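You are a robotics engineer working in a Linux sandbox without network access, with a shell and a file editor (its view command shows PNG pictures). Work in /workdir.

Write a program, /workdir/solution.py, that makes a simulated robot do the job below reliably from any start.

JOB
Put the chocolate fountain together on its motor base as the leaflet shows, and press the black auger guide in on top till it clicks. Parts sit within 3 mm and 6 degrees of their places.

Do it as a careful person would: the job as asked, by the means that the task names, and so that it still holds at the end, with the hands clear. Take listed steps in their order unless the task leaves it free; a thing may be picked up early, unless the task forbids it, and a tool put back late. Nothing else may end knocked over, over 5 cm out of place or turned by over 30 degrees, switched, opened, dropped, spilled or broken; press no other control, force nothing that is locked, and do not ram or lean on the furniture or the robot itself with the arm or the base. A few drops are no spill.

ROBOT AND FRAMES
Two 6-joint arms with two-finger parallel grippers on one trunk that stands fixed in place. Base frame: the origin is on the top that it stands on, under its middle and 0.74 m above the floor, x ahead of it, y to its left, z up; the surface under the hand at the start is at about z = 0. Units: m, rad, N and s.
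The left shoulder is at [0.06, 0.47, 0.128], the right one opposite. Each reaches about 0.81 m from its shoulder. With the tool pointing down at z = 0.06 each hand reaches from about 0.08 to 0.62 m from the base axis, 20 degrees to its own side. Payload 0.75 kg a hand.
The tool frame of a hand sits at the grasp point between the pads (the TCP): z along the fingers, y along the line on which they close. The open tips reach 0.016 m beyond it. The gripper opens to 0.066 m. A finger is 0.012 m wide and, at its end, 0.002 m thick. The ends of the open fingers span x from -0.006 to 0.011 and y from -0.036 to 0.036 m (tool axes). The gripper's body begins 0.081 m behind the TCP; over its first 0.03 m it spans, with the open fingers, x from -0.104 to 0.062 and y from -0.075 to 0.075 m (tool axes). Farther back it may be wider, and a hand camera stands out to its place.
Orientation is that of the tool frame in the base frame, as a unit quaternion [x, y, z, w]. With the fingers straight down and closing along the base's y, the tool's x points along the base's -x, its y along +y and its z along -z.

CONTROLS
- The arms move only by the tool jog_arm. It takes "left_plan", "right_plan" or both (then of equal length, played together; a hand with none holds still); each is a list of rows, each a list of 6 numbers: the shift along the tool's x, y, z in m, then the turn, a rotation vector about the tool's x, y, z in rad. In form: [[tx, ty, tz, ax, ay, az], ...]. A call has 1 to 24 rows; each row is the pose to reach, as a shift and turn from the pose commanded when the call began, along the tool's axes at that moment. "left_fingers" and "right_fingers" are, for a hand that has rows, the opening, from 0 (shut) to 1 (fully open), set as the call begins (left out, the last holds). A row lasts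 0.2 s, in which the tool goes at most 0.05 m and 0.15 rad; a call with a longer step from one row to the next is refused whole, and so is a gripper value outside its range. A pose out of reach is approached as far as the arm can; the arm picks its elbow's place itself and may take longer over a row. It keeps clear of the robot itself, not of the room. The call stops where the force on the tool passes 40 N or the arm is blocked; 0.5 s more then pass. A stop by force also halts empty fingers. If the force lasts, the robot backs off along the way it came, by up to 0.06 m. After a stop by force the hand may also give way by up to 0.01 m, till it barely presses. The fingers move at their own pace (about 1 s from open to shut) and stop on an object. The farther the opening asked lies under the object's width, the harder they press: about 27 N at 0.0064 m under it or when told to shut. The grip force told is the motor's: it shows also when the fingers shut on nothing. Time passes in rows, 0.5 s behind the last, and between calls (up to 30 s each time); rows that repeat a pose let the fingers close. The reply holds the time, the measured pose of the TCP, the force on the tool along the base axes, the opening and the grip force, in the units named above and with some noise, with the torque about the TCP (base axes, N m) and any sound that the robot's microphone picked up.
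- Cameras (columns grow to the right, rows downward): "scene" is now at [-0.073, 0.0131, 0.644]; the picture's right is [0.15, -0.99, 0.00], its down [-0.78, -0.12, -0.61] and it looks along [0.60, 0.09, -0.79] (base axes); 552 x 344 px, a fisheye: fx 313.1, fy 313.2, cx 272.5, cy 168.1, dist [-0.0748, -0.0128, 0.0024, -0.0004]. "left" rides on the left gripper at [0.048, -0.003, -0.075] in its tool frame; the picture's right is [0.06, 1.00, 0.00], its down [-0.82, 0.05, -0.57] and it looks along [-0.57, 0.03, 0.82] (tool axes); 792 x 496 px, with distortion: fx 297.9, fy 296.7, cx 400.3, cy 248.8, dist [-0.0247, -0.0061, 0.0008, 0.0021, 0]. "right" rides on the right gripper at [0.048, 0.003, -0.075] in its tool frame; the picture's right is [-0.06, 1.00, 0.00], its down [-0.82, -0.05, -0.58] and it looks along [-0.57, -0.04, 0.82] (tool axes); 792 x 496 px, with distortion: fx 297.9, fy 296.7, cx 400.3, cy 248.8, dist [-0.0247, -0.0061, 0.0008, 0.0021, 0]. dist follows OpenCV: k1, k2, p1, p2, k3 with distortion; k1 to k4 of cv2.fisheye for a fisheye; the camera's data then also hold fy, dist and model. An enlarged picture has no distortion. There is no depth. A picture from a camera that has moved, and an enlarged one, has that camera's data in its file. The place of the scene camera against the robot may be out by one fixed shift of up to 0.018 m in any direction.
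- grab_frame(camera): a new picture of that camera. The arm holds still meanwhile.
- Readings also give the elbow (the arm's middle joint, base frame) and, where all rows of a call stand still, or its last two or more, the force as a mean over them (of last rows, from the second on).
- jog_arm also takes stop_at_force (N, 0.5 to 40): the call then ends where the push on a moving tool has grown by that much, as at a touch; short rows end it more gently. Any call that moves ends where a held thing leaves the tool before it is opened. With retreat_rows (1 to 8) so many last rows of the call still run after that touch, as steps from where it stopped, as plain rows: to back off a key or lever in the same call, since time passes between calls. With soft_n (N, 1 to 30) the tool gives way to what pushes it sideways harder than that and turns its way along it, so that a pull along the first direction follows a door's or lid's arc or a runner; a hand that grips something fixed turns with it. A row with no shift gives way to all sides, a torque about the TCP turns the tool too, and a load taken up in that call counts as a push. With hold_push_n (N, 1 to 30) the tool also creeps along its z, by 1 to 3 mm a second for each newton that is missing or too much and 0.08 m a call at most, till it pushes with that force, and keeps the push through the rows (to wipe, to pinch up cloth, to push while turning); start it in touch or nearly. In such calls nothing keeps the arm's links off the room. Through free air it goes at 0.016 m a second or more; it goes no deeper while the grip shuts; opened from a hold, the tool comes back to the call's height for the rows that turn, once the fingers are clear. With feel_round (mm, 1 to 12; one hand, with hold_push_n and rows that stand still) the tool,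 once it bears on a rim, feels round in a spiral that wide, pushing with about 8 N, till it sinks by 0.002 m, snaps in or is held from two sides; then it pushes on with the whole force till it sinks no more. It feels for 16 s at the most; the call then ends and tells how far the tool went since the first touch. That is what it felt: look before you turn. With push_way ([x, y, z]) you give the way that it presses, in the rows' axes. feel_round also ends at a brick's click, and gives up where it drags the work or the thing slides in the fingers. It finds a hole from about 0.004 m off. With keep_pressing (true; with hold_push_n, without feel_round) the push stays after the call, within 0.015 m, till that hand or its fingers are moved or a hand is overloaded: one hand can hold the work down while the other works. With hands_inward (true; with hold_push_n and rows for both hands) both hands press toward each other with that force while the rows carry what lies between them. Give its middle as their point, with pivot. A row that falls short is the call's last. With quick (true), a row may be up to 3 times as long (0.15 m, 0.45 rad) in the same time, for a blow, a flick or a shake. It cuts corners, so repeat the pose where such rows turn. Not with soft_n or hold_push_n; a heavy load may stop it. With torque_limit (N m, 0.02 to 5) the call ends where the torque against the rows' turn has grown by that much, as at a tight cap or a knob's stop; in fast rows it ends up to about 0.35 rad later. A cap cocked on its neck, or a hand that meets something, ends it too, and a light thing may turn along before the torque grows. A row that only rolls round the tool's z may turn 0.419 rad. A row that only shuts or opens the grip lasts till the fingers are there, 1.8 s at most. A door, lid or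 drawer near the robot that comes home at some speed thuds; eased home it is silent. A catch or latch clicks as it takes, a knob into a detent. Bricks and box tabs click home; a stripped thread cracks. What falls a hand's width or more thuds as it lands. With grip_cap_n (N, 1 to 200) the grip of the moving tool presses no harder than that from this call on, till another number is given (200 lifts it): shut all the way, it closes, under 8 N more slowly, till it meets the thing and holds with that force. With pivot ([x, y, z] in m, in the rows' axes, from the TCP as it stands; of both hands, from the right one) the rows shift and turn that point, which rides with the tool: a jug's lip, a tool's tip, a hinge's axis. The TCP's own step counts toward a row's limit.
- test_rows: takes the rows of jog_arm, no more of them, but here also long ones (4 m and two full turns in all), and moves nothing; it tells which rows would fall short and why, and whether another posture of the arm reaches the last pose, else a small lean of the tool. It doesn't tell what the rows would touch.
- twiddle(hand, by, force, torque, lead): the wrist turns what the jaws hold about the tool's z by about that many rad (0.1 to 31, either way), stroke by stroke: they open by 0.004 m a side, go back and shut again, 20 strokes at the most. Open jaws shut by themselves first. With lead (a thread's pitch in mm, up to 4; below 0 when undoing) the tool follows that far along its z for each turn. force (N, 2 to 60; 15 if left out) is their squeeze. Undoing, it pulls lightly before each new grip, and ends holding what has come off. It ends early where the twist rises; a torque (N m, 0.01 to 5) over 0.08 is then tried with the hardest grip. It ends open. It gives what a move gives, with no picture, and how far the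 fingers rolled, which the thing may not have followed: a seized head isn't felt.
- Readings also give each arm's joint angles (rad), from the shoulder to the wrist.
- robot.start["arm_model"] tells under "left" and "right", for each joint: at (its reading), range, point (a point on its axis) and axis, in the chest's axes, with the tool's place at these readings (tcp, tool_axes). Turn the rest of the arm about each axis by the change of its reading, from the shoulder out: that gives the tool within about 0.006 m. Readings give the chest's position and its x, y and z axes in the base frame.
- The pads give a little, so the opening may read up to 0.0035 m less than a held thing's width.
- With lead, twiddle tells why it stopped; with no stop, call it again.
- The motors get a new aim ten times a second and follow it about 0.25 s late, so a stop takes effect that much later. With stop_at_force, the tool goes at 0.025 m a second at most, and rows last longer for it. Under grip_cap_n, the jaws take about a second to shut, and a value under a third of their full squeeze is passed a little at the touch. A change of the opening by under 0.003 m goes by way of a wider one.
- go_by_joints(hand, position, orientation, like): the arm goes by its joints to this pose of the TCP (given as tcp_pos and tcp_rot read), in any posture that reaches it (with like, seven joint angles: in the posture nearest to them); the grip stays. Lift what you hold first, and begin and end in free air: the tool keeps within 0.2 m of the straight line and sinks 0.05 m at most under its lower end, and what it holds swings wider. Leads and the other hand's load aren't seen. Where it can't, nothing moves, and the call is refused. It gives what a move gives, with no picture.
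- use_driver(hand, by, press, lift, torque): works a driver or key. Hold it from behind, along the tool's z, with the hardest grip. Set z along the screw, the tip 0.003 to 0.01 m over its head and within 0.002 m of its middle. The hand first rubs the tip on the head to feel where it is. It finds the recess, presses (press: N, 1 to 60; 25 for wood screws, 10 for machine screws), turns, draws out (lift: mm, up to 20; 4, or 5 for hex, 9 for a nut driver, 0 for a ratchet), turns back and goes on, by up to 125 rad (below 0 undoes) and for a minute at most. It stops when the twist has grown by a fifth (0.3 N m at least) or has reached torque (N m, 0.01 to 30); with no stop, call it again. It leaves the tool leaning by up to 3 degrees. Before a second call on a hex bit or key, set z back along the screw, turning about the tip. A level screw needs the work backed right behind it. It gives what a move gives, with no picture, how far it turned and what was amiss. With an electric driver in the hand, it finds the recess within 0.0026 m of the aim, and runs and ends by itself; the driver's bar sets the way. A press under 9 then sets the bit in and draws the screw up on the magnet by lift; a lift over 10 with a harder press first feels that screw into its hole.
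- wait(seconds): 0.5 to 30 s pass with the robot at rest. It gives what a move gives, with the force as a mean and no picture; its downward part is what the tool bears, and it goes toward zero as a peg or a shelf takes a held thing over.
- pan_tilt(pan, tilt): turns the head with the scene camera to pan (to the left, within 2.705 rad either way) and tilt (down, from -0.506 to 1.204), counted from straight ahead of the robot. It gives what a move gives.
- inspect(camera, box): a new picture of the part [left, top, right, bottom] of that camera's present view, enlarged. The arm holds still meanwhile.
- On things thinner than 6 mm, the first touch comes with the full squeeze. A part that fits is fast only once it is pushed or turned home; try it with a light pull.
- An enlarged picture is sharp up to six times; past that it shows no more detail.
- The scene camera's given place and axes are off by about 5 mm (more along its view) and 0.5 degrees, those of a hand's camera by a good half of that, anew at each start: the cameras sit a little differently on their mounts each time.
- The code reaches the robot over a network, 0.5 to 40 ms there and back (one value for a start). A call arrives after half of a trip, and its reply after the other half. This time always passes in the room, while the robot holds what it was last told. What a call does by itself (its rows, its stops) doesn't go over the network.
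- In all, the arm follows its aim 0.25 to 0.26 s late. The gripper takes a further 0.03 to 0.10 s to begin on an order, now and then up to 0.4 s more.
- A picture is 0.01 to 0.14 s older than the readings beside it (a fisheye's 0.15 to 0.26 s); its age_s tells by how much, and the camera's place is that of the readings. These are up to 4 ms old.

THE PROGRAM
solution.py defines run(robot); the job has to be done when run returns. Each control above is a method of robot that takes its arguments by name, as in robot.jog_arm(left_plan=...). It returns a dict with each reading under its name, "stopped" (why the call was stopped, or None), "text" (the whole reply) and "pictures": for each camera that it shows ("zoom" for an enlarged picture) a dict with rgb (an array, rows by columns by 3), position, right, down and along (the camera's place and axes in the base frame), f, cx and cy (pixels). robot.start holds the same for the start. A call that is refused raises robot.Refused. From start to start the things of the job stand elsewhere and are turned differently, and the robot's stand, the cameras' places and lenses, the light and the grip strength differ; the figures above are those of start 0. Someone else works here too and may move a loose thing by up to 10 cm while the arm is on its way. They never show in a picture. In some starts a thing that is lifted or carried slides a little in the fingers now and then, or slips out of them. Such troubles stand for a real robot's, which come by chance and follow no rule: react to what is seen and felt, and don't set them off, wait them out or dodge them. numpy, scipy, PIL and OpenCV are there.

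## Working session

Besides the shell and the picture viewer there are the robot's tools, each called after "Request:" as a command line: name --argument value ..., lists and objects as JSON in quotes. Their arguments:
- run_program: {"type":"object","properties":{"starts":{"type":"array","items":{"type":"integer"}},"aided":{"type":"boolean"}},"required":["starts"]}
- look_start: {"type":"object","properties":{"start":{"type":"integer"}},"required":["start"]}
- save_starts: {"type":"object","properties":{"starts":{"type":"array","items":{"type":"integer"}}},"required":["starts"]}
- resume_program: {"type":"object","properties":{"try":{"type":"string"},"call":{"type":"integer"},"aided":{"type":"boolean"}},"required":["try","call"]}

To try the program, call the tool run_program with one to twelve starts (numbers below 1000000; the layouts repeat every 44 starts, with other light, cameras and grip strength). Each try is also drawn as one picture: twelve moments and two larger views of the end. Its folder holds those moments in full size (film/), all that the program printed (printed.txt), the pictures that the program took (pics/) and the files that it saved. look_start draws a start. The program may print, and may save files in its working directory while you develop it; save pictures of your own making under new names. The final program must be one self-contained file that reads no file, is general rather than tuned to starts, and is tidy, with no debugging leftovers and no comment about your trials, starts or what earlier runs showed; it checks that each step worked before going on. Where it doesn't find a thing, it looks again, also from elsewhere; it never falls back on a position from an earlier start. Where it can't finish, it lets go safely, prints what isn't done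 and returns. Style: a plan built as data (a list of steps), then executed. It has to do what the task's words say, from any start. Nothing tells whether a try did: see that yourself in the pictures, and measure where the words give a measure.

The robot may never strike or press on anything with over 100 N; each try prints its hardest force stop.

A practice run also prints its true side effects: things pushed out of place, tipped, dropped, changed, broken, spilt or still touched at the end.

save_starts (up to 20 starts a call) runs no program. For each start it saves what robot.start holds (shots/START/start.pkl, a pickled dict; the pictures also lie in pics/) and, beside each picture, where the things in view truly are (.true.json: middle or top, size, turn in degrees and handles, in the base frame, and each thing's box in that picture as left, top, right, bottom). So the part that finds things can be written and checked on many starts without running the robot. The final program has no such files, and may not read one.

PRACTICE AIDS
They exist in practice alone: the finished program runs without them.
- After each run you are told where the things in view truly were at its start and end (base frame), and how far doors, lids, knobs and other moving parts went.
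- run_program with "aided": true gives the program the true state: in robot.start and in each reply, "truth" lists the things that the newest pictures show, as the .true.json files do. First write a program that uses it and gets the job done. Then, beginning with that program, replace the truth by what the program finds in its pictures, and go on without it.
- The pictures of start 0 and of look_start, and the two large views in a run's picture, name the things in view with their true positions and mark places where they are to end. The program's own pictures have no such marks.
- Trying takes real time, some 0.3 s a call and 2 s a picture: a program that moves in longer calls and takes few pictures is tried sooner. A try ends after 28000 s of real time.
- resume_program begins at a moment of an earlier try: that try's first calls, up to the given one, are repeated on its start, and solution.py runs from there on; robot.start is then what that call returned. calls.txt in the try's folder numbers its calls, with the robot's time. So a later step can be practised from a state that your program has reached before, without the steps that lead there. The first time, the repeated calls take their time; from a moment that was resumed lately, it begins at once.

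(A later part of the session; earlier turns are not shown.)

```bash
cd /workdir/dev; cat head.py job.py
```

```text
import contextlib
import itertools
import re
from collections import namedtuple

import cv2
import numpy as np
from scipy.spatial import ConvexHull
from scipy.spatial.transform import Rotation



# ---------------------------------------------------------------- the job

Region = namedtuple("Region", "radius height")
TABLE_MIDDLE = (0.27, 0.0, 0.05)
POSTS = [(0.25, 0.0), (0.33, 0.18), (0.1, 0.24)]
PUSH = 7
TRIES = 7


class Job:
    """Carries out the steps. While a part is in a hand, move is the move under way, with the grip as last seen."""

    def __init__(self, robot):
        self.robot = robot
        self.cell = Cell(robot)
        self.planner = Planner(self.cell)
        self.move = self.origin = None

    @property
    def clicked(self):
        return any(arm.clicked for arm in self.cell.arms.values())

    # -- moving about

    def travel(self, arm, goal):
        cell, move = self.cell, self.move
        unknown = [] if "column" in cell.poses and "auger" in cell.poses else [(0.25, 0.0, 0.45, 0.16)]
        room = cell.room(arm, [move.step.part] if move else [], unknown)
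        load = (move.grip, SHAPES[move.step.part]) if move and move.arm is arm else None
        path = room.route(arm.linkage, arm.joints, goal, arm.gap, load)
        if path is None:
            raise Trouble(f"there is no clear way for the {arm.side} arm")
        cell.fixes[arm.side] = np.eye(4)
        arm.go(path)

    def stand_by(self, arm, point=None, post=POSTS[0]):
        """Raise the hand to a post, so far ahead of its shoulder and inward, to look at a point or else the tower."""
        if point is None:
            point = along(self.cell.poses[BASE], 0.16) if BASE in self.cell.poses else TABLE_MIDDLE
        wrist = arm.linkage.shoulder + (post[0], -np.sign(arm.linkage.shoulder[1]) * post[1], 0.32)
        way = point - wrist
        lean = np.clip(np.arctan2(np.hypot(*way[:2]) - 0.03, -way[2] - 0.135) - 0.55, 0.2, 0.85)
        R = tool_axes(np.arctan2(way[1], way[0]), lean)
        goal = arm.linkage.solve(pose(wrist + R[:, 2] * arm.linkage.hand, R))
        if abs(goal - arm.joints).max() > 0.12:
            self.travel(arm, np.clip(goal, *arm.linkage.limits))
        if arm.gap < OPEN_GAP - 0.003:
            arm.set_gap(OPEN_GAP)

    def withdraw(self):
        for arm in sorted(self.cell.arms.values(), key=lambda arm: arm.tool[2, 3]):
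            self.stand_by(arm)

    def rise(self, arm):
        """Lift the empty hand clear of what stands around it."""
        tips = arm.tool @ pose(PADS)
        lift = max(self.cell.top_near([(*tips[:2, 3], 0.05)]), 0.02) + 0.045 - tips[2, 3]
        if lift > 0:
            way = self.planner.way_down(tips[:3, 3], 0.02, 0.03, lift)
            arm.go(arm.path_through(pose(PADS), [pose(shift) @ tips for shift in way[::-1]]), 0.35)

    # -- finding parts

    def search(self, names, falls):
        """Search for parts with the scene camera, then with each hand's camera from one post after another."""
        cell = self.cell
        for post, side in [(None, "scene"), *itertools.product(POSTS, cell.arms)]:
            if all(name in cell.poses for name in names):
                return
            if post is None:
                cell.search(names, side, falls)
                continue
            with contextlib.suppress(Trouble):
                self.stand_by(cell.arms[side], TABLE_MIDDLE, post)
                if BASE in cell.poses:
                    cell.train_on_tower(cell.arms[side], BASE)
                cell.search(names, side, falls)
            self.stand_by(cell.arms[side])

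    def see_on_tower(self, step, watcher, starts):
        """The best fit of the part near any of these poses on the tower, with the hands clear."""
        cell, shape, goal = self.cell, SHAPES[step.part], self.planner.goal(step)
        cell.settle()
        rise = max(T[2, 3] for T in starts) - goal[2, 3]
        region = Region(max(shape.radius, 0.035), shape.height + rise + 0.04)
        views = [cell.look(camera, region, raised(goal, -0.03), 0.01) for camera in ("scene", watcher.side)]
        for view in views:
            cell.anchor(view, step.host)
        return seek(views, shape, starts, (0.007,) * 3, FREE, cell.bodies([step.part]))

    def locate(self, step):
        """Find the step's part anew, and all other loose parts that are no longer where they were."""
        cell, name, shape = self.cell, step.part, SHAPES[step.part]
        last = cell.poses.pop(name, None)
        cell.follow_tower(step.host)
        before, goal = dict(cell.poses), self.planner.goal(step)
        loose = [other for other in SHAPES if other not in cell.tower]
        for other in set(loose) & set(before):
            if cell.confirm(other, "scene", before[other], 0.008) is False:
                del cell.poses[other]
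        if last is not None and shape.span(last)[0] < 0.02:
            cell.confirm(name, "scene", last, 0.012)
        elif last is None or np.linalg.norm(last[:2, 3] - goal[:2, 3]) < 0.06:
            watcher = min(cell.arms.values(), key=lambda arm: np.linalg.norm(arm.tool[:2, 3] - goal[:2, 3]))
            cell.train_on_tower(watcher, step.host)
            starts = [start for height in np.arange(0, step.entry + 0.006, 0.012)
                      for T in spun(raised(goal, height), shape) for start in tilted(T, shape, 0.12)]
            fit = self.see_on_tower(step, watcher, starts)
            if fit.score > SEEN:
                cell.poses[name] = fit.pose
        self.search(loose, falls=True)
        cell.poses = {**before, **cell.poses}
        if name not in cell.poses:
            raise Trouble(f"the {name} isn't to be seen")

    # -- taking a part

    def look_before_grip(self, arm, step, half):
        """See the part from the hand that is to take it, which learns its errors from that. Gives the hold's frame."""
        cell, name, shape, T = self.cell, step.part, SHAPES[step.part], self.cell.poses[step.part]
        cell.settle()
        view = cell.look(arm.side, shape, T, half + 0.005)
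        starts = tilted(T, shape, 0.05) if half > 0.01 else [T]
        fit = seek([view], shape, starts, (half,) * 3, FREE, cell.bodies([name]))
        if fit.score < (SEEN if half > 0.01 else FAINT):
            raise Trouble(f"the {name} isn't where it was")
        local, on_table = inverse(arm.tool) @ fit.pose, tilt_of(T) < 0.1 and T[2, 3] < 0.02
        arm.correct(local, T, (0.005, 0.005, 0.0007, 0.004, 0.004) if on_table else (0.006, 0.006, 0.005, 0.05, 0.05))
        cell.poses[name] = arm.tool @ local
        return cell.poses[name] @ pose(UP * step.grip)

    def approach(self, move):
        """Bring the open fingers round the part."""
        arm, step, pads = move.arm, move.step, move.grip @ pose(UP * move.step.grip)
        self.travel(arm, move.start)
        arm.gauge()
        hold = self.look_before_grip(arm, step, 0.028)
        if opening(step) < OPEN_GAP:
            arm.set_gap(opening(step))
        if move.way[1:]:
            arm.go(arm.path_through(pads, [pose(shift) @ hold for shift in move.way[1:]]), 0.35)
        aside = pose(unit(arm.tool[:3, 0] * (-1, -1, 0)) * 0.022 * (step.part == "basin"))
        arm.bring(pads, aside @ raised(hold, self.planner.hover(step, self.cell.poses[step.part])), 0.004)
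        hold = self.look_before_grip(arm, step, 0.008)
        arm.go(arm.path_through(pads, [aside @ raised(hold, 0.002), hold]), 0.25)
        for attempt in range(4):
            hold = self.look_before_grip(arm, step, 0.007)
            miss = way_to(arm.tool @ pads, hold)[:3]
            if np.linalg.norm(miss[:2]) < 0.0025 and -0.0015 < miss[2] < 0.0025:
                return
            if attempt < 3:
                arm.land(pads, hold)
        if np.linalg.norm(miss) > 0.004:
            raise Trouble(f"the fingers don't get round the {step.part}")

    def pick(self, move):
        """Take the part and lift it clear."""
        arm, step = move.arm, move.step
        self.approach(move)
        origin = self.cell.poses[step.part]
        grip = inverse(arm.tool) @ origin
        arm.set_gap(0.0)
        if not arm.holds:
            raise Trouble(f"the fingers missed the {step.part}")
        self.move, self.origin = move._replace(grip=grip), origin
        arm.go(arm.path_through(grip, [pose(shift) @ origin for shift in move.way[::-1]]), 0.35)
        self.check_grip()
        if apply(inverse(self.move.grip), PADS)[2] > step.top + 0.001:
            raise Trouble(f"the {step.part} has slid too far in the fingers")

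    def note_grip(self, T):
        """The held part has been seen at T."""
        self.cell.poses[self.move.step.part] = T
        self.move = self.move._replace(grip=inverse(self.move.arm.tool) @ T)

    def held_pose(self):
        """Where the held part should be, once the arm is at rest."""
        self.cell.settle()
        self.note_grip(self.move.arm.tool @ self.move.grip)
        if not self.move.arm.holds:
            raise Trouble(f"the {self.move.step.part} has slipped out")
        return self.cell.poses[self.move.step.part]

    def check_grip(self):
        """See from the hand's own camera how the part sits in the fingers."""
        T, cell, arm, step = self.held_pose(), self.cell, self.move.arm, self.move.step
        shape, others = SHAPES[step.part], cell.bodies([step.part])
        fit = seek([cell.look(arm.side, shape, T, 0.015)], shape, tilted(T, shape, 0.05), (0.008,) * 3, FREE, others)
        if fit.score < PLAIN:
            swings = pose(np.tile(PADS, (41, 1)), about(1, np.linspace(-1.6, 1.6, 41))) @ pose(-PADS)
            view = cell.look(arm.side, shape, T, 0.02 + step.grip)
            swung = seek([view], shape, list(arm.tool @ swings @ self.move.grip), (0.012,) * 3, FREE, others)
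            fit = max(fit, swung, key=lambda fit: fit.score)
        if fit.score < FAINT:
            raise Trouble(f"the {step.part} doesn't show in the hand")
        self.note_grip(fit.pose)

    def redirect(self, places):
        """Plan the rest of the move anew, to one of these places."""
        take = self.move._replace(start=self.move.arm.joints)
        move = self.planner.best_clear([move for place in places for move in self.planner.endings([take], place)])
        if move is None:
            raise Trouble(f"the {take.step.part} can't be brought to its place as it is held")
        self.move = move._replace(start=self.move.start)

    def carry(self):
        """Bring the held part above the move's place and in line with it, also if it swings in the fingers."""
        arm, axis = self.move.arm, self.move.place[:3, 2]
        for _ in range(3):
            if (arm.linkage.tool(self.move.end) @ self.move.grip)[:3, 2] @ axis < 0.97:
                self.redirect([self.move.place])
            self.travel(arm, self.move.end)
            arm.gauge()
            self.check_grip()
            if (arm.tool @ self.move.grip)[:3, 2] @ axis > 0.96:
                return
        raise Trouble(f"the {self.move.step.part} keeps swinging in the fingers")

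    # -- putting a part on

    def sight(self, half):
        """See the held part against the tower with all three cameras. Gives the step from its seat to it."""
        T, cell, arm, step = self.held_pose(), self.cell, self.move.arm, self.move.step
        shape, goal = SHAPES[step.part], self.planner.goal(step)
        below = np.clip(T[2, 3] - goal[2, 3], 0, 0.06) + 0.03
        region = Region(max(shape.radius, 0.035), shape.height + below)
        views = [cell.look(camera, region, raised(T, -below), half + 0.005)
                 for camera in ("scene", cell.other(arm).side, arm.side)]
        shown = [cell.anchor(view, step.host, span) for view, span in zip(views, (0, 0, half))]
        if not any(shown):
            raise Trouble("the tower isn't where it was")
        views, others = views if shown[2] else views[:2], cell.bodies([step.part])
        rough = seek(views, shape, tilted(T, shape, 0.04) if half > 0.01 else [T], (half,) * 3, FREE, others)
        fit = blend(views, shape, rough.pose, T, (half,) * 3 + (0.1, 0.1, 0.4), others)
        if fit.score < FAINT:
            self.check_grip()
        else:
            noise = np.sqrt(np.diag(fit.spread))[:5] + (0.0005, 0.0005, 0.0005, 0.005, 0.005)
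            arm.correct(self.move.grip, fit.pose, noise)
            self.note_grip(fit.pose)
        return way_to(goal, cell.poses[step.part])

    def line_up(self, height):
        """Bring the held part right above its seat, at this height."""
        for _ in range(3):
            self.move.arm.bring(self.move.grip, self.planner.goal(self.move.step, height), 0.001)
            off = self.sight(0.005)
            if np.linalg.norm(off[:2]) < 0.0012 and abs(off[2] - height) < 0.003 and np.linalg.norm(off[3:]) < 0.02:
                return

    def seat(self):
        """Lower the part onto its seat with a light push. Where it catches, line it up anew and feel round."""
        arm, step, goal = self.move.arm, self.move.step, self.planner.goal(self.move.step)
        self.sight(0.018)
        arm.bring(self.move.grip, raised(goal, self.planner.clear_height(step.part, goal) - 0.012), 0.003)
        height, caught = step.entry, 0
        while caught < 6:
            self.line_up(height)
            arm.press(PUSH - 3 * (step.click and not caught), 3.6, **(dict(feel_round=3) if caught % 2 else {}))
            reached = self.sight(0.007)[2]
            if reached < 0.003 + 0.002 * step.click:
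                return
            caught += height - reached < 0.04
            height = min(reached + 0.005, step.entry)
        raise Trouble(f"the {step.part} doesn't go on")

    def let_go(self):
        arm, step = self.move.arm, self.move.step
        arm.set_gap(min(opening(step), arm.gap + 0.02))
        self.move = None
        self.rise(arm)

    def set_down(self, place):
        """Lower the held part onto a place on the table and let go."""
        arm, name = self.move.arm, self.move.step.part
        way = self.planner.way_down(place[:3, 3], SHAPES[name].radius, 0.035, 0.06)
        for shift in way[1:] + [UP * 0.022]:
            arm.bring(self.move.grip, pose(shift) @ place, 0.002)
        arm.press(3, 2.6)
        T = arm.tool @ self.move.grip
        rights = tilt_of(place) < max(SHAPES[name].rights, default=0.0) + 0.1
        self.cell.poses[name] = upright(T, place[2, 3] * standing(T)) if rights else T
        self.let_go()

    def seated(self, step):
        """Whether the part was last seen in its place, having clicked if it is to."""
        miss = way_to(self.cell.poses[step.part], self.planner.goal(step))
        return np.linalg.norm(miss[:3]) < 0.0028 and np.linalg.norm(miss[3:]) < 0.08 and (self.clicked or not step.click)

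    # -- the steps

    def prepare(self, _attempt):
        """Draw the arms back and find the parts."""
        cell = self.cell
        for arm in cell.arms.values():
            arm.aim_at(arm.q - (0, 0.015, 0.01, 0, 0, 0))
            self.stand_by(arm, TABLE_MIDDLE)
        cell.turn_head()
        for arm in cell.arms.values():
            cell.calibrate_hand(arm)
        self.search(list(SHAPES), falls=False)
        if BASE not in cell.poses:
            raise Trouble(f"the {BASE} isn't to be seen")

    def fetch(self, step):
        """Get the part into a hand that can put it on, with the other hand's camera trained on the tower."""
        for _ in range(4):
            move = self.planner.direct(step)
            if move:
                self.cell.train_on_tower(self.cell.other(move.arm), step.host)
                return self.pick(move)
            move = self.planner.detour(step)
            if move is None:
                break
            self.pick(move)
            self.carry()
            self.set_down(self.move.place)
            self.withdraw()
            self.locate(step)
        raise Trouble(f"the {step.part} is out of reach")

    def fit_part(self, step):
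        """Put the part on, and see that it sits in its place with the hands clear."""
        cell = self.cell
        self.withdraw()
        cell.follow_tower(step.host)
        self.fetch(step)
        arm = self.move.arm
        self.carry()
        self.seat()
        if step.click:
            arm.press_to_click(np.arange(10, 37, 3))
            if not self.clicked:
                raise Trouble(f"the {step.part} doesn't click")
        self.let_go()
        self.withdraw()
        fit = self.see_on_tower(step, cell.other(arm), [cell.poses[step.part]])
        cell.poses[step.part] = fit.pose
        if fit.score < FAINT or not self.seated(step):
            raise Trouble(f"the {step.part} doesn't sit in its place")

    def put_back(self):
        """Take the held part back to where it was, or else to a free place on the table."""
        T, arm, step = self.held_pose(), self.move.arm, self.move.step
        if not (step.click and self.clicked):
            lift = self.planner.clear_height(step.part, T, 0.0)
            arm.go(arm.path_through(self.move.grip, [raised(T, lift)]), 0.35)
            back = SHAPES[step.part].span(self.origin)[0] < 0.02
            if not back:
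                self.redirect(self.planner.free_places(step))
            self.travel(arm, self.move.start if back else self.move.end)
            self.set_down(self.origin if back else self.move.place)
        else:
            self.let_go()

    def clear_hands(self):
        """Empty both hands and draw them back."""
        self.cell.settle()
        if self.move and not self.move.arm.holds:
            self.move = None
        for arm in self.cell.arms.values():
            if not (self.move and self.move.arm is arm):
                if 0.003 < arm.gap < OPEN_GAP - 0.003:
                    arm.set_gap(arm.gap + 0.02)
                self.rise(arm)
                self.stand_by(arm)
        if self.move:
            self.put_back()
        self.withdraw()

    def put_on(self, step, attempt):
        """One try at a step. Each further try begins with empty hands and a new look at everything."""
        cell = self.cell
        if not attempt:
            for arm in cell.arms.values():
                arm.clicked = False
        if attempt or step.part not in cell.poses:
            self.clear_hands()
            self.locate(step)
        if not self.seated(step):
            if step.click and self.clicked:
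                raise Trouble(f"the {step.part} has clicked, but doesn't show in its place")
            self.fit_part(step)
        cell.poses[step.part] = aligner(cell.poses[step.part], self.planner.goal(step)) @ cell.poses[step.part]
        cell.tower.append(step.part)

    def give_up(self, attempt):
        """Leave off with empty hands. A part that can't be taken back is lowered onto what is below it."""
        if attempt > 1 and self.move and self.move.arm.holds:
            for _ in range(4):
                self.move.arm.press(3, 4.6)
            self.let_go()
        self.clear_hands()

    def persist(self, action, *arguments):
        """Try an action till it goes through. Tells whether it did."""
        for attempt in range(TRIES):
            try:
                action(*arguments, attempt)
                return True
            except (Trouble, self.robot.Refused) as trouble:
                print(f"Trouble: {trouble}.")
        return False


def run(robot):
    job, steps = Job(robot), list(PLAN)
    if job.persist(job.prepare):
        while steps and job.persist(job.put_on, steps[0]):
            steps.pop(0)
    if steps:
        job.persist(job.give_up)
        print(f"Not done: {', '.join(step.part for step in steps)}.")
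    else:
        print("Done: all parts sit in their places, and the auger guide has clicked.")
```

```bash
cd /workdir/dev; cat cell.py plan.py shapes.py
```

```text
# ---------------------------------------------------------------- looking

BASE = "motor base"
STAND = "auger stand"
STANDING = (0.004, 0.004, 0.002, 0.004, 0.004, 0.2)
FALLEN = (0.008, 0.008, 0.006, 0.06, 0.06, 0.06)
ON_TOWER = (0.003, 0.003, 0.0003, 0.004, 0.004, 1e-4)


def spun(T, shape):
    """T with each of the spins about its axis that the shape has to be tried at."""
    return [T @ pose(np.zeros(3), about(2, spin)) for spin in shape.spins]


def tilted(T, shape, angle, sides=6):
    """T itself and T tilted by this angle to so many sides, about the shape's middle."""
    middle = UP * shape.height / 2
    return [T] + [T @ pose(middle, turn(axis * angle)) @ pose(-middle) for axis in circle(sides)]


def swayed(T, camera):
    """T as it would seem to stand if the camera were turned by a few degrees to any side."""
    return [camera @ pose(np.zeros(3), turn(axis * 0.045 * ring)) @ inverse(camera) @ T
            for ring in range(4) for axis in circle(max(6 * ring, 1))]


def fallen(shape):
    """The poses in which the shape can lie on the table or, if it is long, lean on something."""
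    tilts = [*shape.falls, *np.arange(0.5, 1.5, 0.17)[:6 * (shape.height > 0.1)]]
    return [T for tilt in tilts
            for T in shape.resting(about(2, np.arange(48 if tilt < 3 else 1) * np.pi / 24) @ about(1, tilt))]


def aligner(T, goal):
    """The motion that puts T's origin and axis on those of the goal."""
    return nudged(T, way_to(T, goal)) @ inverse(T)


def upright(T, height=0.0):
    """T stood upright at this height, keeping its spin."""
    return pose(np.r_[T[:2, 3], height], turn(turn_between(T[:3, 2], UP)) @ T[:3, :3])


class Cell:
    """The robot with its cameras, and where the parts are known to be."""

    def __init__(self, robot):
        self.robot = robot
        self.arms = {side: Arm(robot, side) for side in ("left", "right")}
        self.lenses = dict(robot.start["pictures"])
        self.scene = camera_pose(self.lenses["scene"])
        self.fixes = {camera: np.eye(4) for camera in ("scene", "left", "right")}
        self.poses = {}
        self.tower = [BASE]
        self.first_edges = None
        self.ground, self.fence = [], np.array([[1.0, 0.0, -0.5]])

    def other(self, arm):
        return self.arms["right" if arm.side == "left" else "left"]

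    def camera(self, name):
        if name == "scene":
            return self.fixes[name] @ self.scene
        arm = self.arms[name]
        return self.fixes[name] @ arm.tool @ inverse(arm.mount_error) @ arm.mount

    def settle(self):
        reply = self.robot.wait(seconds=0.5)
        for arm in self.arms.values():
            arm.read(reply)

    def picture(self, name, box):
        return self.robot.inspect(camera=name, box=[int(round(edge)) for edge in box])["pictures"]["zoom"]

    def view(self, name, picture):
        given = camera_pose(picture)
        return View(picture, self.fixes[name] @ (given if name == "scene" else self.arms[name].true_camera(given)))

    def look(self, name, shape, T, margin):
        """An enlarged view of the shape at T with a margin around it."""
        lens = self.lenses[name]
        size = np.array(lens["rgb"].shape[1::-1])
        ring = circle(12) * (shape.radius + margin)
        points = apply(inverse(self.camera(name)) @ T, np.vstack([ring - UP * margin,
                                                                  ring + UP * (shape.height + margin)]))
        angle = np.arctan2(np.linalg.norm(points[:, :2], axis=1), points[:, 2])
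        bent = angle * (1 + lens["dist"][0] * angle ** 2) if name == "scene" else np.tan(np.minimum(angle, 1.3))
        pixels = unit(points[:, :2]) * bent[:, None] * lens["f"] + (lens["cx"], lens["cy"])
        low, high = np.clip([pixels.min(0), pixels.max(0)], 0, size)
        middle, half = (low + high) / 2, np.maximum((high - low) / 2, size / 14)
        return self.view(name, self.picture(name, np.r_[np.maximum(middle - half, 0), np.minimum(middle + half, size)]))

    def overview(self, name):
        """All that a camera shows of the table, put together from enlarged pictures."""
        if name == "scene":
            boxes = [(u - 75, v - 75, u + 75, v + 75) for u in (140, 265, 390) for v in (110, 235)]
        else:
            boxes = [(u, v, u + 416, v + 260) for u in (0, 376) for v in (0, 236)]
        return self.view(name, joined([self.picture(name, box) for box in boxes], 800 if name == "scene" else 550))

    def bodies(self, without=()):
        """All that may hide a part: the other parts and the arms."""
        return ([(Balls(arm.balls()), np.eye(4)) for arm in self.arms.values()]
                + [(SHAPES[name], T) for name, T in self.poses.items() if name not in without])

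    def calibrate_hand(self, arm):
        """Find how the hand's camera sits on its mount, from where the open fingertips show."""
        picture = self.picture(arm.side, (200, 110, 600, 360))
        view = View(picture, inverse(arm.nominal.tool(arm.q)) @ camera_pose(picture))
        fit = seek([view], Fingertips(), [np.eye(4)], (0.009,) * 3, (0.004,) * 3 + (0.002,) * 3)
        if fit.score > SEEN:
            arm.mount_error = fit.pose
        return fit.score > SEEN

    def candidates(self, view, name, starts, step=0.003):
        """The fits of the part that show best when the starts are moved over the free table, best first."""
        shape, found = SHAPES[name], []
        shifts, others = grid(0.06, 0.06, 0, step), self.bodies([name])
        for x, y, T in itertools.product(np.arange(-0.06, 0.55, 0.12), np.arange(-0.42, 0.55, 0.12), starts):
            found += peaks([view], shape, pose([x, y, 0]) @ T, shifts, step, [], -300)
        taken = self.covers([name, "basin" * ("basin" in self.tower), STAND * (name == "auger")])
        free = [(score, T) for score, T in found if (np.linalg.norm(along(T, shape.height / 2)[:2] - taken[:, :2], axis=1)
                                                    > taken[:, 2] + 0.6 * shape.radius).all()]
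        fits = [refine([view], shape, T, np.maximum(FALLEN if tilt_of(T) else STANDING, 0.004), others, step + 0.001)
                for _, T in sorted(free, key=lambda peak: -peak[0])[:min(8 + len(starts) // 2, 40)]]
        return sorted([fit for fit in fits if fit.count > 20], key=lambda fit: -fit.score)

    def confirm(self, name, camera, T, half, least=SEEN):
        """Look closely for a part that should rest near T, and note its pose if it is there.

        Tells whether it is, or None if that can't be seen."""
        shape, others = SHAPES[name], self.bodies([name])
        view = self.look(camera, shape, T, half + 0.005)
        if len(outline(view, shape, T, others)[0]) < 40:
            return None
        fits = []
        for end in tilted(T, shape, np.pi, int(lying(T) or np.pi in shape.falls)):
            sigma = FALLEN if 0.1 < tilt_of(T) < 3 else STANDING
            fits.append(seek([view], shape, spun(end, shape), (half, half, 0), sigma, others))
        fit = max(fits, key=lambda fit: fit.score)
        if fit.score > least:
            self.poses[name] = upright(fit.pose, shape.span(T)[0]) if tilt_of(fit.pose) < 0.1 else fit.pose
        return fit.score > least

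    def find(self, name, camera, view, starts):
        """Search an overview for the part in any of these attitudes, and look closely at a find that stands out."""
        shape, fits = SHAPES[name], self.candidates(view, name, starts)
        middles = [along(fit.pose, shape.height / 2) for fit in fits]
        rivals = [fit.score for fit, middle in zip(fits, middles)
                  if np.linalg.norm(middle - middles[0]) > 0.02 + shape.height / 2]
        if fits and fits[0].score > max(rivals, default=0) + 0.05:
            T = fits[0].pose
            self.confirm(name, camera, upright(T) if tilt_of(T) < 0.1 else T, 0.008 + 0.022 * lying(T), PLAIN)

    def search(self, names, camera, falls):
        """Search the table with one camera for parts whose places aren't known; with falls, also fallen over."""
        view = self.overview(camera)
        if not self.poses and camera == "scene":
            self.level_scene(view)
            self.first_edges = view.field(1)
        for name in sorted(names, key=lambda name: -SHAPES[name].radius):
            if name == "auger" and name not in self.poses and STAND in self.poses:
                self.confirm(name, camera, raised(self.poses[STAND], SHAPES[STAND].height), 0.005)
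            if name not in self.poses:
                self.find(name, camera, view, [np.eye(4)])
        for name in names:
            if falls and SHAPES[name].falls and name not in self.poses:
                if camera == "scene":
                    view.forget(self.first_edges)
                self.find(name, camera, view, fallen(SHAPES[name]))
        self.fence_in()

    def level_scene(self, view):
        """Correct the scene camera's height and tilt by the two widest parts, which stand on the table."""
        for name in ("basin", BASE):
            found = self.candidates(view, name, [pose(UP * height) for height in (-0.016, 0.0, 0.016)], 0.005)
            if found:
                close = self.look("scene", SHAPES[name], found[0].pose, 0.012)
                fit = seek([close], SHAPES[name], [found[0].pose], (0.012,) * 3, (0.02,) * 6, self.bodies([name]))
                if fit.score > SEEN:
                    self.poses[name] = fit.pose
        if self.poses:
            mean = np.mean(list(self.poses.values()), axis=0)
            table = pose(mean[:3, 3], turn(turn_between(UP, unit(mean[:3, 2]))))
            self.fixes["scene"] = upright(table) @ inverse(table)
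            view.camera = self.fixes["scene"] @ view.camera
            self.poses = {name: upright(self.fixes["scene"] @ T) for name, T in self.poses.items()}

    def turn_head(self):
        self.robot.pan_tilt(pan=0.0, tilt=1.0)
        self.scene = camera_pose(self.picture("scene", (0, 0, 200, 200)))

    def covers(self, without=()):
        """Upright cylinders (x, y, radius, top) that cover the parts."""
        return np.array([cylinder for name, T in self.poses.items() if name not in without
                         for cylinder in SHAPES[name].cover(T)]).reshape(-1, 4)

    def top_near(self, cylinders, without=()):
        """The height of the tallest part that reaches into any of the cylinders."""
        own, others = np.array(cylinders)[:, None], self.covers(without)
        near = np.linalg.norm(own[..., :2] - others[:, :2], axis=2) < own[..., 2] + others[:, 2]
        return others[near.any(0), 3].max(initial=0.0)

    def fence_in(self):
        """Widen the work area to take in all parts."""
        self.ground += [(x, y) + rim[:2] * radius for x, y, radius, _ in self.covers() for rim in circle(16)]
        if self.ground:
            self.fence = ConvexHull(self.ground).equations

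    def room(self, arm, without=(), extra=()):
        """The room for an arm's moves, leaving out the parts named and taking in the extra cylinders."""
        cylinders = [(*self.scene[:2, 3], 0.04, 0.8), (*self.scene[:2, 3], 0.06, 0.04), *extra, *self.covers(without)]
        for x, y, _ in (each.nominal.shoulder for each in self.arms.values()):
            cylinders += [(x, y, 0.115, 0.025), (x, y, 0.08, 0.085), (x, y, 0.05, 0.16)]
        return Room(cylinders, self.fence, self.other(arm).balls())

    def tower_body(self, host):
        """The host part with all that has been put on after it, in the host's frame."""
        names = [name for name in self.tower[self.tower.index(host):] if name != "auger" or "column" not in self.tower]
        return names, Stack([(SHAPES[name], inverse(self.poses[host]) @ self.poses[name]) for name in names])

    def follow_tower(self, host):
        """Note where the tower stands now, as the scene camera sees it."""
        (names, body), T = self.tower_body(host), self.poses[host]
        for half in (0.007, 0.11):
            view = self.look("scene", body, T, half + 0.005)
            fit = seek([view], body, [T], (half, half, 0), ON_TOWER, self.bodies(names))
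            if fit.score > 0.5:
                for name in self.tower:
                    self.poses[name] = pose(np.r_[fit.pose[:2, 3] - T[:2, 3], 0]) @ self.poses[name]
                return
        raise Trouble("the tower doesn't show")

    def train_on_tower(self, arm, host):
        """Correct a watching hand's camera so that it sees the tower where the scene camera does."""
        self.settle()
        self.fixes[arm.side] = fix = np.eye(4)
        for foot, margin, half in ((BASE, 0.06, 0.018), (host, 0.012, 0.008)):
            (names, body), T = self.tower_body(foot), self.poses[foot]
            view = self.look(arm.side, body, T, margin)
            starts = swayed(T, self.camera(arm.side)) if half > 0.01 else [T]
            fit = seek([view], body, starts, (half,) * 3, (0.02,) * 3 + (0.06, 0.06, 1e-4), self.bodies(names))
            if fit.score < SEEN:
                raise Trouble(f"the {arm.side} hand's camera doesn't see the tower")
            self.fixes[arm.side] = fix = aligner(fit.pose, T) @ fix
        seen = inverse(fix @ arm.tool) @ T
        arm.correct(seen, T, (0.002, 0.002, 0.002, 0.004, 0.004))
        self.fixes[arm.side] = aligner(arm.tool @ seen, T)

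    def anchor(self, view, host, half=0.0):
        """Correct a view's camera so that it sees the tower where that is known to stand. Tells whether it shows."""
        (names, body), T = self.tower_body(host), self.poses[host]
        sigma = (FREE[:5] if half else (0.002,) * 3 + (0.01, 0.01)) + (1e-4,)
        if half:
            fit = seek([view], body, [T], (half,) * 3, sigma, self.bodies(names))
        else:
            fit = refine([view], body, T, sigma, self.bodies(names), 0.003)
        shows = fit.score > SEEN and fit.count > 50
        view.anchor, view.doubt = T[:3, 3], fit.spread if shows else np.diag(np.square(sigma))
        if shows:
            view.camera = aligner(fit.pose, T) @ view.camera
        return shows


# ---------------------------------------------------------------- the plan and its moves

# seat: the part's height on its host. entry: how far above the seat it is lined up before it goes on.
# grip, top: the height at which it is held, and that at which this hold ends.
# lean, most_lean: how far the hand should and may lean with it.
# click: whether it is pressed in till it clicks.
Step = namedtuple("Step", "part host seat entry grip top lean most_lean click", defaults=[False])
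PLAN = [
    Step("basin", BASE, 0.0620, 0.034, 0.0120, 0.0176, 0.2, 0.45),
    Step("auger", BASE, 0.0740, 0.022, 0.1345, 0.1440, 0.7, 1.15),
    Step("column", "basin", 0.0042, 0.134, 0.1220, 0.1335, 0.3, 1.15),
    Step("large tier", "column", 0.0409, 0.056, 0.0275, 0.0330, 0.2, 0.85),
    Step("medium tier", "column", 0.0669, 0.053, 0.0275, 0.0330, 0.2, 0.85),
    Step("small tier", "column", 0.0929, 0.042, 0.0275, 0.0330, 0.2, 0.85),
    Step("crown", "column", 0.1340, 0.018, 0.0155, 0.0210, 0.2, 0.85),
    Step("auger guide", "column", 0.1404, 0.014, 0.0220, 0.0320, 0.1, 0.60, click=True),
]

# grip: the part's frame in the tool's frame. way: the shifts above the part by way of which it is reached and lifted.
# start, end: the joint angles above the part and above the place where it goes.
Move = namedtuple("Move", "cost step arm grip way start end place")


def opening(step):
    """How far the fingers open to pass the part down to where they hold it."""
    return min(2 * max(r for r, z in SHAPES[step.part].hull if z > step.grip - 0.006) + 0.026, OPEN_GAP)


def lean_of(grip):
    """How far the tool leans against the axis of the part that it holds."""
    return np.arctan2(-grip[0, 2], -grip[2, 2])


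class Planner:
    """Chooses the arm, the grip and the postures for moving a part."""

    def __init__(self, cell):
        self.cell = cell

    def goal(self, step, height=0.0):
        """The part's pose so far above its seat."""
        return raised(self.cell.poses[step.host], step.seat + height)

    def clear_height(self, name, T, least=0.06):
        """How far above T a part has to be to clear all that stands near."""
        top = self.cell.top_near(np.array(SHAPES[name].cover(T)) + (0, 0, 0.035, 0), [name])
        return max(top - SHAPES[name].span(T)[0] + 0.03, least)

    def way_down(self, point, radius, low, lift):
        """The shifts, from the highest on, that lead down to a thing, round the basin's rim if it lies below that."""
        away = (point - self.cell.poses[BASE][:3, 3]) * (1, 1, 0)
        overlap = SHAPES["basin"].radius + radius + 0.018 - np.linalg.norm(away)
        if "basin" not in self.cell.tower or overlap < 0 or point[2] > 0.05:
            return [UP * lift]
        return [unit(away) * overlap + UP * lift, unit(away) * overlap + UP * (low + 0.015), UP * low]

    def hover(self, step, T):
        """How far above their hold the fingers clear the part at T."""
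        return SHAPES[step.part].span(T)[1] - along(T, step.grip)[2] + 0.014

    def takes(self, step, T):
        """The ways in which either arm can grip the part at T, as moves without an end."""
        shape, hover, found = SHAPES[step.part], self.hover(step, T), []
        pads = np.maximum(along(T, step.grip), (-np.inf, -np.inf, 0.011))
        lift = max(self.clear_height(step.part, T), hover + 0.036, (step.grip + 0.02) * lying(T))
        inmost = min(shape.cover(T), key=lambda cover: np.linalg.norm(cover[:2] - self.cell.poses[BASE][:2, 3]))
        way = self.way_down(np.r_[inmost[:2], shape.span(T)[0]], shape.radius, max(hover, 0.035), lift)
        for arm in self.cell.arms.values():
            if lying(T):
                headings = np.arctan2(T[1, 2], T[0, 2]) + np.array([0, np.pi])
                R = turn(ROLLS[:, None] * T[:3, 2]) @ tool_axes(headings, LEANS[:, None]).reshape(-1, 1, 3, 3)
            else:
                tilt = turn(turn_between(UP, T[:3, 2] * np.sign(T[2, 2])))
                R = tilt @ tool_axes(arm.linkage.bearing(pads) + HEADINGS, LEANS[:, None])
            tools = pose(pads - R @ PADS, R)
            costs, joints = self.cell.room(arm, [step.part]).postures(arm.linkage, tools, way, opening(step))
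            for row, best in enumerate(costs.argmin(1)):
                grip = inverse(tools[row, best]) @ T
                lean = lean_of(grip)
                awkward = (lean - step.lean) ** 2 + 2 * min(lean, 0) ** 2 if standing(T) else lean ** 2 / 3
                if np.isfinite(costs[row, best]) and (abs(lean) < step.most_lean or not standing(T)):
                    found.append(Move(costs[row, best] + awkward, step, arm, grip, way, joints[row, best], None, None))
        return found

    def ending(self, take, places):
        """The take as a move to the best of these poses, all on one spot. A list of that move, or an empty one."""
        cell, step, arm, shape = self.cell, take.step, take.arm, SHAPES[take.step.part]
        joint = apply(places[0], np.vstack([circle(8) * shape.radius + UP * z for z in (0, step.grip / 2)]))
        sights = [(joint, cell.camera(name)[:3, 3]) for name in ("scene", cell.other(arm).side)]
        way = [UP * self.clear_height(step.part, places[0])]
        costs, joints = cell.room(arm, [step.part]).postures(
            arm.linkage, places @ inverse(take.grip), way, opening(step), sights)
        move = take._replace(cost=take.cost + costs.min(), end=joints[costs.argmin()], place=places[costs.argmin()])
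        return [move] if np.isfinite(move.cost) else []

    def endings(self, takes, place):
        """The moves that bring the part to a place, with any spin about its axis."""
        places = place @ pose(np.zeros((len(HEADINGS), 3)), about(2, HEADINGS))
        return [move for take in takes for move in self.ending(take, places)]

    def seatings(self, step, T):
        """The moves that take the part from T to its seat. Only a part that can't be stood up goes there lying."""
        if not standing(T) and SHAPES[step.part].rights:
            return []
        return self.endings([take for take in self.takes(step, T) if abs(lean_of(take.grip)) < 1.6], self.goal(step))

    def rightings(self, step, T, spot):
        """The moves that take a fallen part from T to a spot on the table, where it ends up standing or nearer to that."""
        shape, found = SHAPES[step.part], []
        tilts = [tilt for tilt in (*shape.rights, *shape.falls) if tilt < tilt_of(T) - 0.4]
        for take, tilt in itertools.product(self.takes(step, T) if tilts else [], tilts):
            lean = lean_of(take.grip)
            turns = tool_axes(HEADINGS, lean - np.sign(lean) * tilt) @ take.grip[:3, :3]
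            found += self.ending(take._replace(cost=take.cost + 2 * tilt), spot @ shape.resting(turns))
        return found

    def is_clear(self, move):
        """Whether there are clear routes to the move's start and on to its end."""
        arm, name = move.arm, move.step.part
        room, load = self.cell.room(arm, [name]), (move.grip, SHAPES[name])
        return bool(self.cell.room(arm).route(arm.linkage, arm.joints, move.start)
                    and room.route(arm.linkage, move.start, move.end, opening(move.step), load))

    def best_clear(self, moves):
        return next(filter(self.is_clear, sorted(moves, key=lambda move: move.cost)[:6]), None)

    def direct(self, step):
        """The best move that takes the part to its seat, or None."""
        return self.best_clear(self.seatings(step, self.cell.poses[step.part]))

    def free_places(self, step, radius=0.0):
        """Places on the table with room for the part, and for this radius, the roomiest first."""
        cell = self.cell
        spots = grid(0.16, 0.3, 0, 0.04) + (0.25, 0, 0)
        taken = np.vstack([cell.covers([step.part]), (*cell.poses[BASE][:2, 3], SHAPES["basin"].radius + 0.03, 0)])
        room = np.c_[0.02 - spots[:, :2] @ cell.fence[:, :2].T - cell.fence[:, 2],
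                     np.linalg.norm(spots[:, None, :2] - taken[:, :2], axis=2) - taken[:, 2]].min(1)
        needed = max(SHAPES[step.part].radius, radius) + 0.012
        return [pose(spots[k]) for k in np.argsort(-room)[:12] if room[k] > needed]

    def detour(self, step):
        """A move on the table that stands the part up, or else leaves it where it can be taken better; or None."""
        shape, T = SHAPES[step.part], self.cell.poses[step.part]
        move = self.best_clear([move for spot in self.free_places(step)[:6] for move in self.rightings(step, T, spot)])
        takes = self.takes(step, T) or self.takes(step._replace(grip=shape.height / 2), T) * int(lying(T))
        rest = min(shape.falls, key=lambda tilt: abs(tilt - tilt_of(T))) if shape.falls and not standing(T) else 0.0
        flat = turn(unit(np.cross(UP, T[:3, 2])) * (rest - tilt_of(T))) @ T[:3, :3]
        turns = about(2, HEADINGS[::2] if lying(T) else HEADINGS) @ flat
        for spot in self.free_places(step, shape.height / 2 * lying(T)):
            if move or not takes:
                break
            places = spot @ shape.resting(turns)
            works = [bool(self.seatings(step, place) or self.rightings(step, place, spot))
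                     for place in (places if lying(T) else places[:1])]
            if any(works):
                usable = places[works] if lying(T) else places
                move = self.best_clear([move for take in takes for move in self.ending(take, usable)])
        return move


def tier_shape(rim, bore):
    collar = bore + 3.1
    dome = [(collar + (rim - collar) * s, z) for s, z in ((1, 0.5), (0.85, 7), (0.62, 14), (0.35, 18.5), (0, 20))]
    return Shape([(rim, 0)] + dome + [(collar, 33), (bore, 33), (bore, 16.7), (rim - 2, 0), (rim, 0)],
                 [(bore, 33), (collar, 33), (bore, 16.7), (collar, 20), (rim, 0.1)])


def column_shape(radii, ledges, bore):
    heights = [0] + ledges
    section = [(r, z) for r, low, high in zip(radii, heights, ledges) for z in (low, high)]
    return Shape([(bore, 0)] + section + [(bore, ledges[-1]), (bore, 0)], section + [(bore, ledges[-1])],
                 [(r, low + 1, r, high - 1) for r, low, high in zip(radii, heights, ledges)], falls=[1.63],
                 rights=[0.0])


SHAPES = {
    "motor base": Shape([(0, 0), (73, 0), (73, 10.5), (60.1, 61.8), (7.6, 62), (7.6, 73), (6.6, 74), (4, 74), (4, 92),
                         (0, 92)],
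                        [(73, 0), (72.8, 10.5), (60.1, 61.8), (7.6, 62), (6.6, 74), (3.3, 92)],
                        [(72.5, 11.5, 60.3, 61), (7.6, 62, 7.6, 72.5), (4, 74.5, 4, 91)]),
    "basin": Shape([(8.35, 0), (60, 0), (90.4, 15.4), (99, 39), (101, 40), (101, 42), (96.5, 42), (87, 18), (60, 5),
                    (31.3, 4.8), (31.3, 17.6), (29.3, 17.6), (29.3, 4.2), (8.35, 4.2), (8.35, 0)],
                   [(101, 42), (101, 40), (96.5, 42), (90.4, 15.4), (31.3, 17.6), (29.3, 17.6), (31.3, 4.8),
                    (8.35, 4.2), (8.35, 1.8)]),
    "auger": Screw([(0, 0), (7.5, 0), (7.5, 24), (5, 28), (5, 128), (3, 128), (3, 140), (2, 142), (0, 142)],
                   [(7.5, 0), (5, 128), (3, 128), (2, 142)], [(7.5, 0, 7.5, 24), (5, 29, 5, 128), (3, 128, 3, 140)],
                   (14.25, 6, 122, 29, 2.5)),
    "auger stand": Shape([(0, 0), (35, 0), (35, 11), (34, 12), (0, 12)], [(35, 0), (34.8, 10.7)], [(35, 1, 35, 10)]),
    "column": column_shape([28, 25.4, 22.8, 20.1, 17.1], [57.6, 83.6, 109.6, 133.5, 148], 15),
    "large tier": tier_shape(72, 25.65),
    "medium tier": tier_shape(58, 23.1),
    "small tier": tier_shape(45, 20.5),
    "crown": Shape([(17.9, 0), (22, 0), (22, 5), (28.5, 11.4), (29, 21), (27.4, 21), (26.6, 13.8), (17.9, 9),
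                    (17.9, 0)],
                   [(29, 21), (27.4, 21), (28.5, 11.4), (26.6, 13.8), (17.9, 9), (17.9, 0), (22, 0), (22, 5)],
                   [(28.5, 12, 29, 21), (22, 0, 22, 5)], falls=[np.pi], rights=[1.15, 1.3]),
    "auger guide": Shape([(0, 0), (14.1, 0), (14.1, 7.6), (17, 7.6), (17, 10.6), (8.7, 12.5), (8.7, 32), (7, 34),
                          (0, 34)],
                         [(14.1, 0), (17, 7.6), (17, 10.6), (8.7, 12.5), (8.35, 32.4)],
                         [(8.7, 14, 8.7, 32), (14.1, 1, 14.1, 7.6)], falls=[1.94, np.pi], rights=[0.3, 0.55]),
}
```

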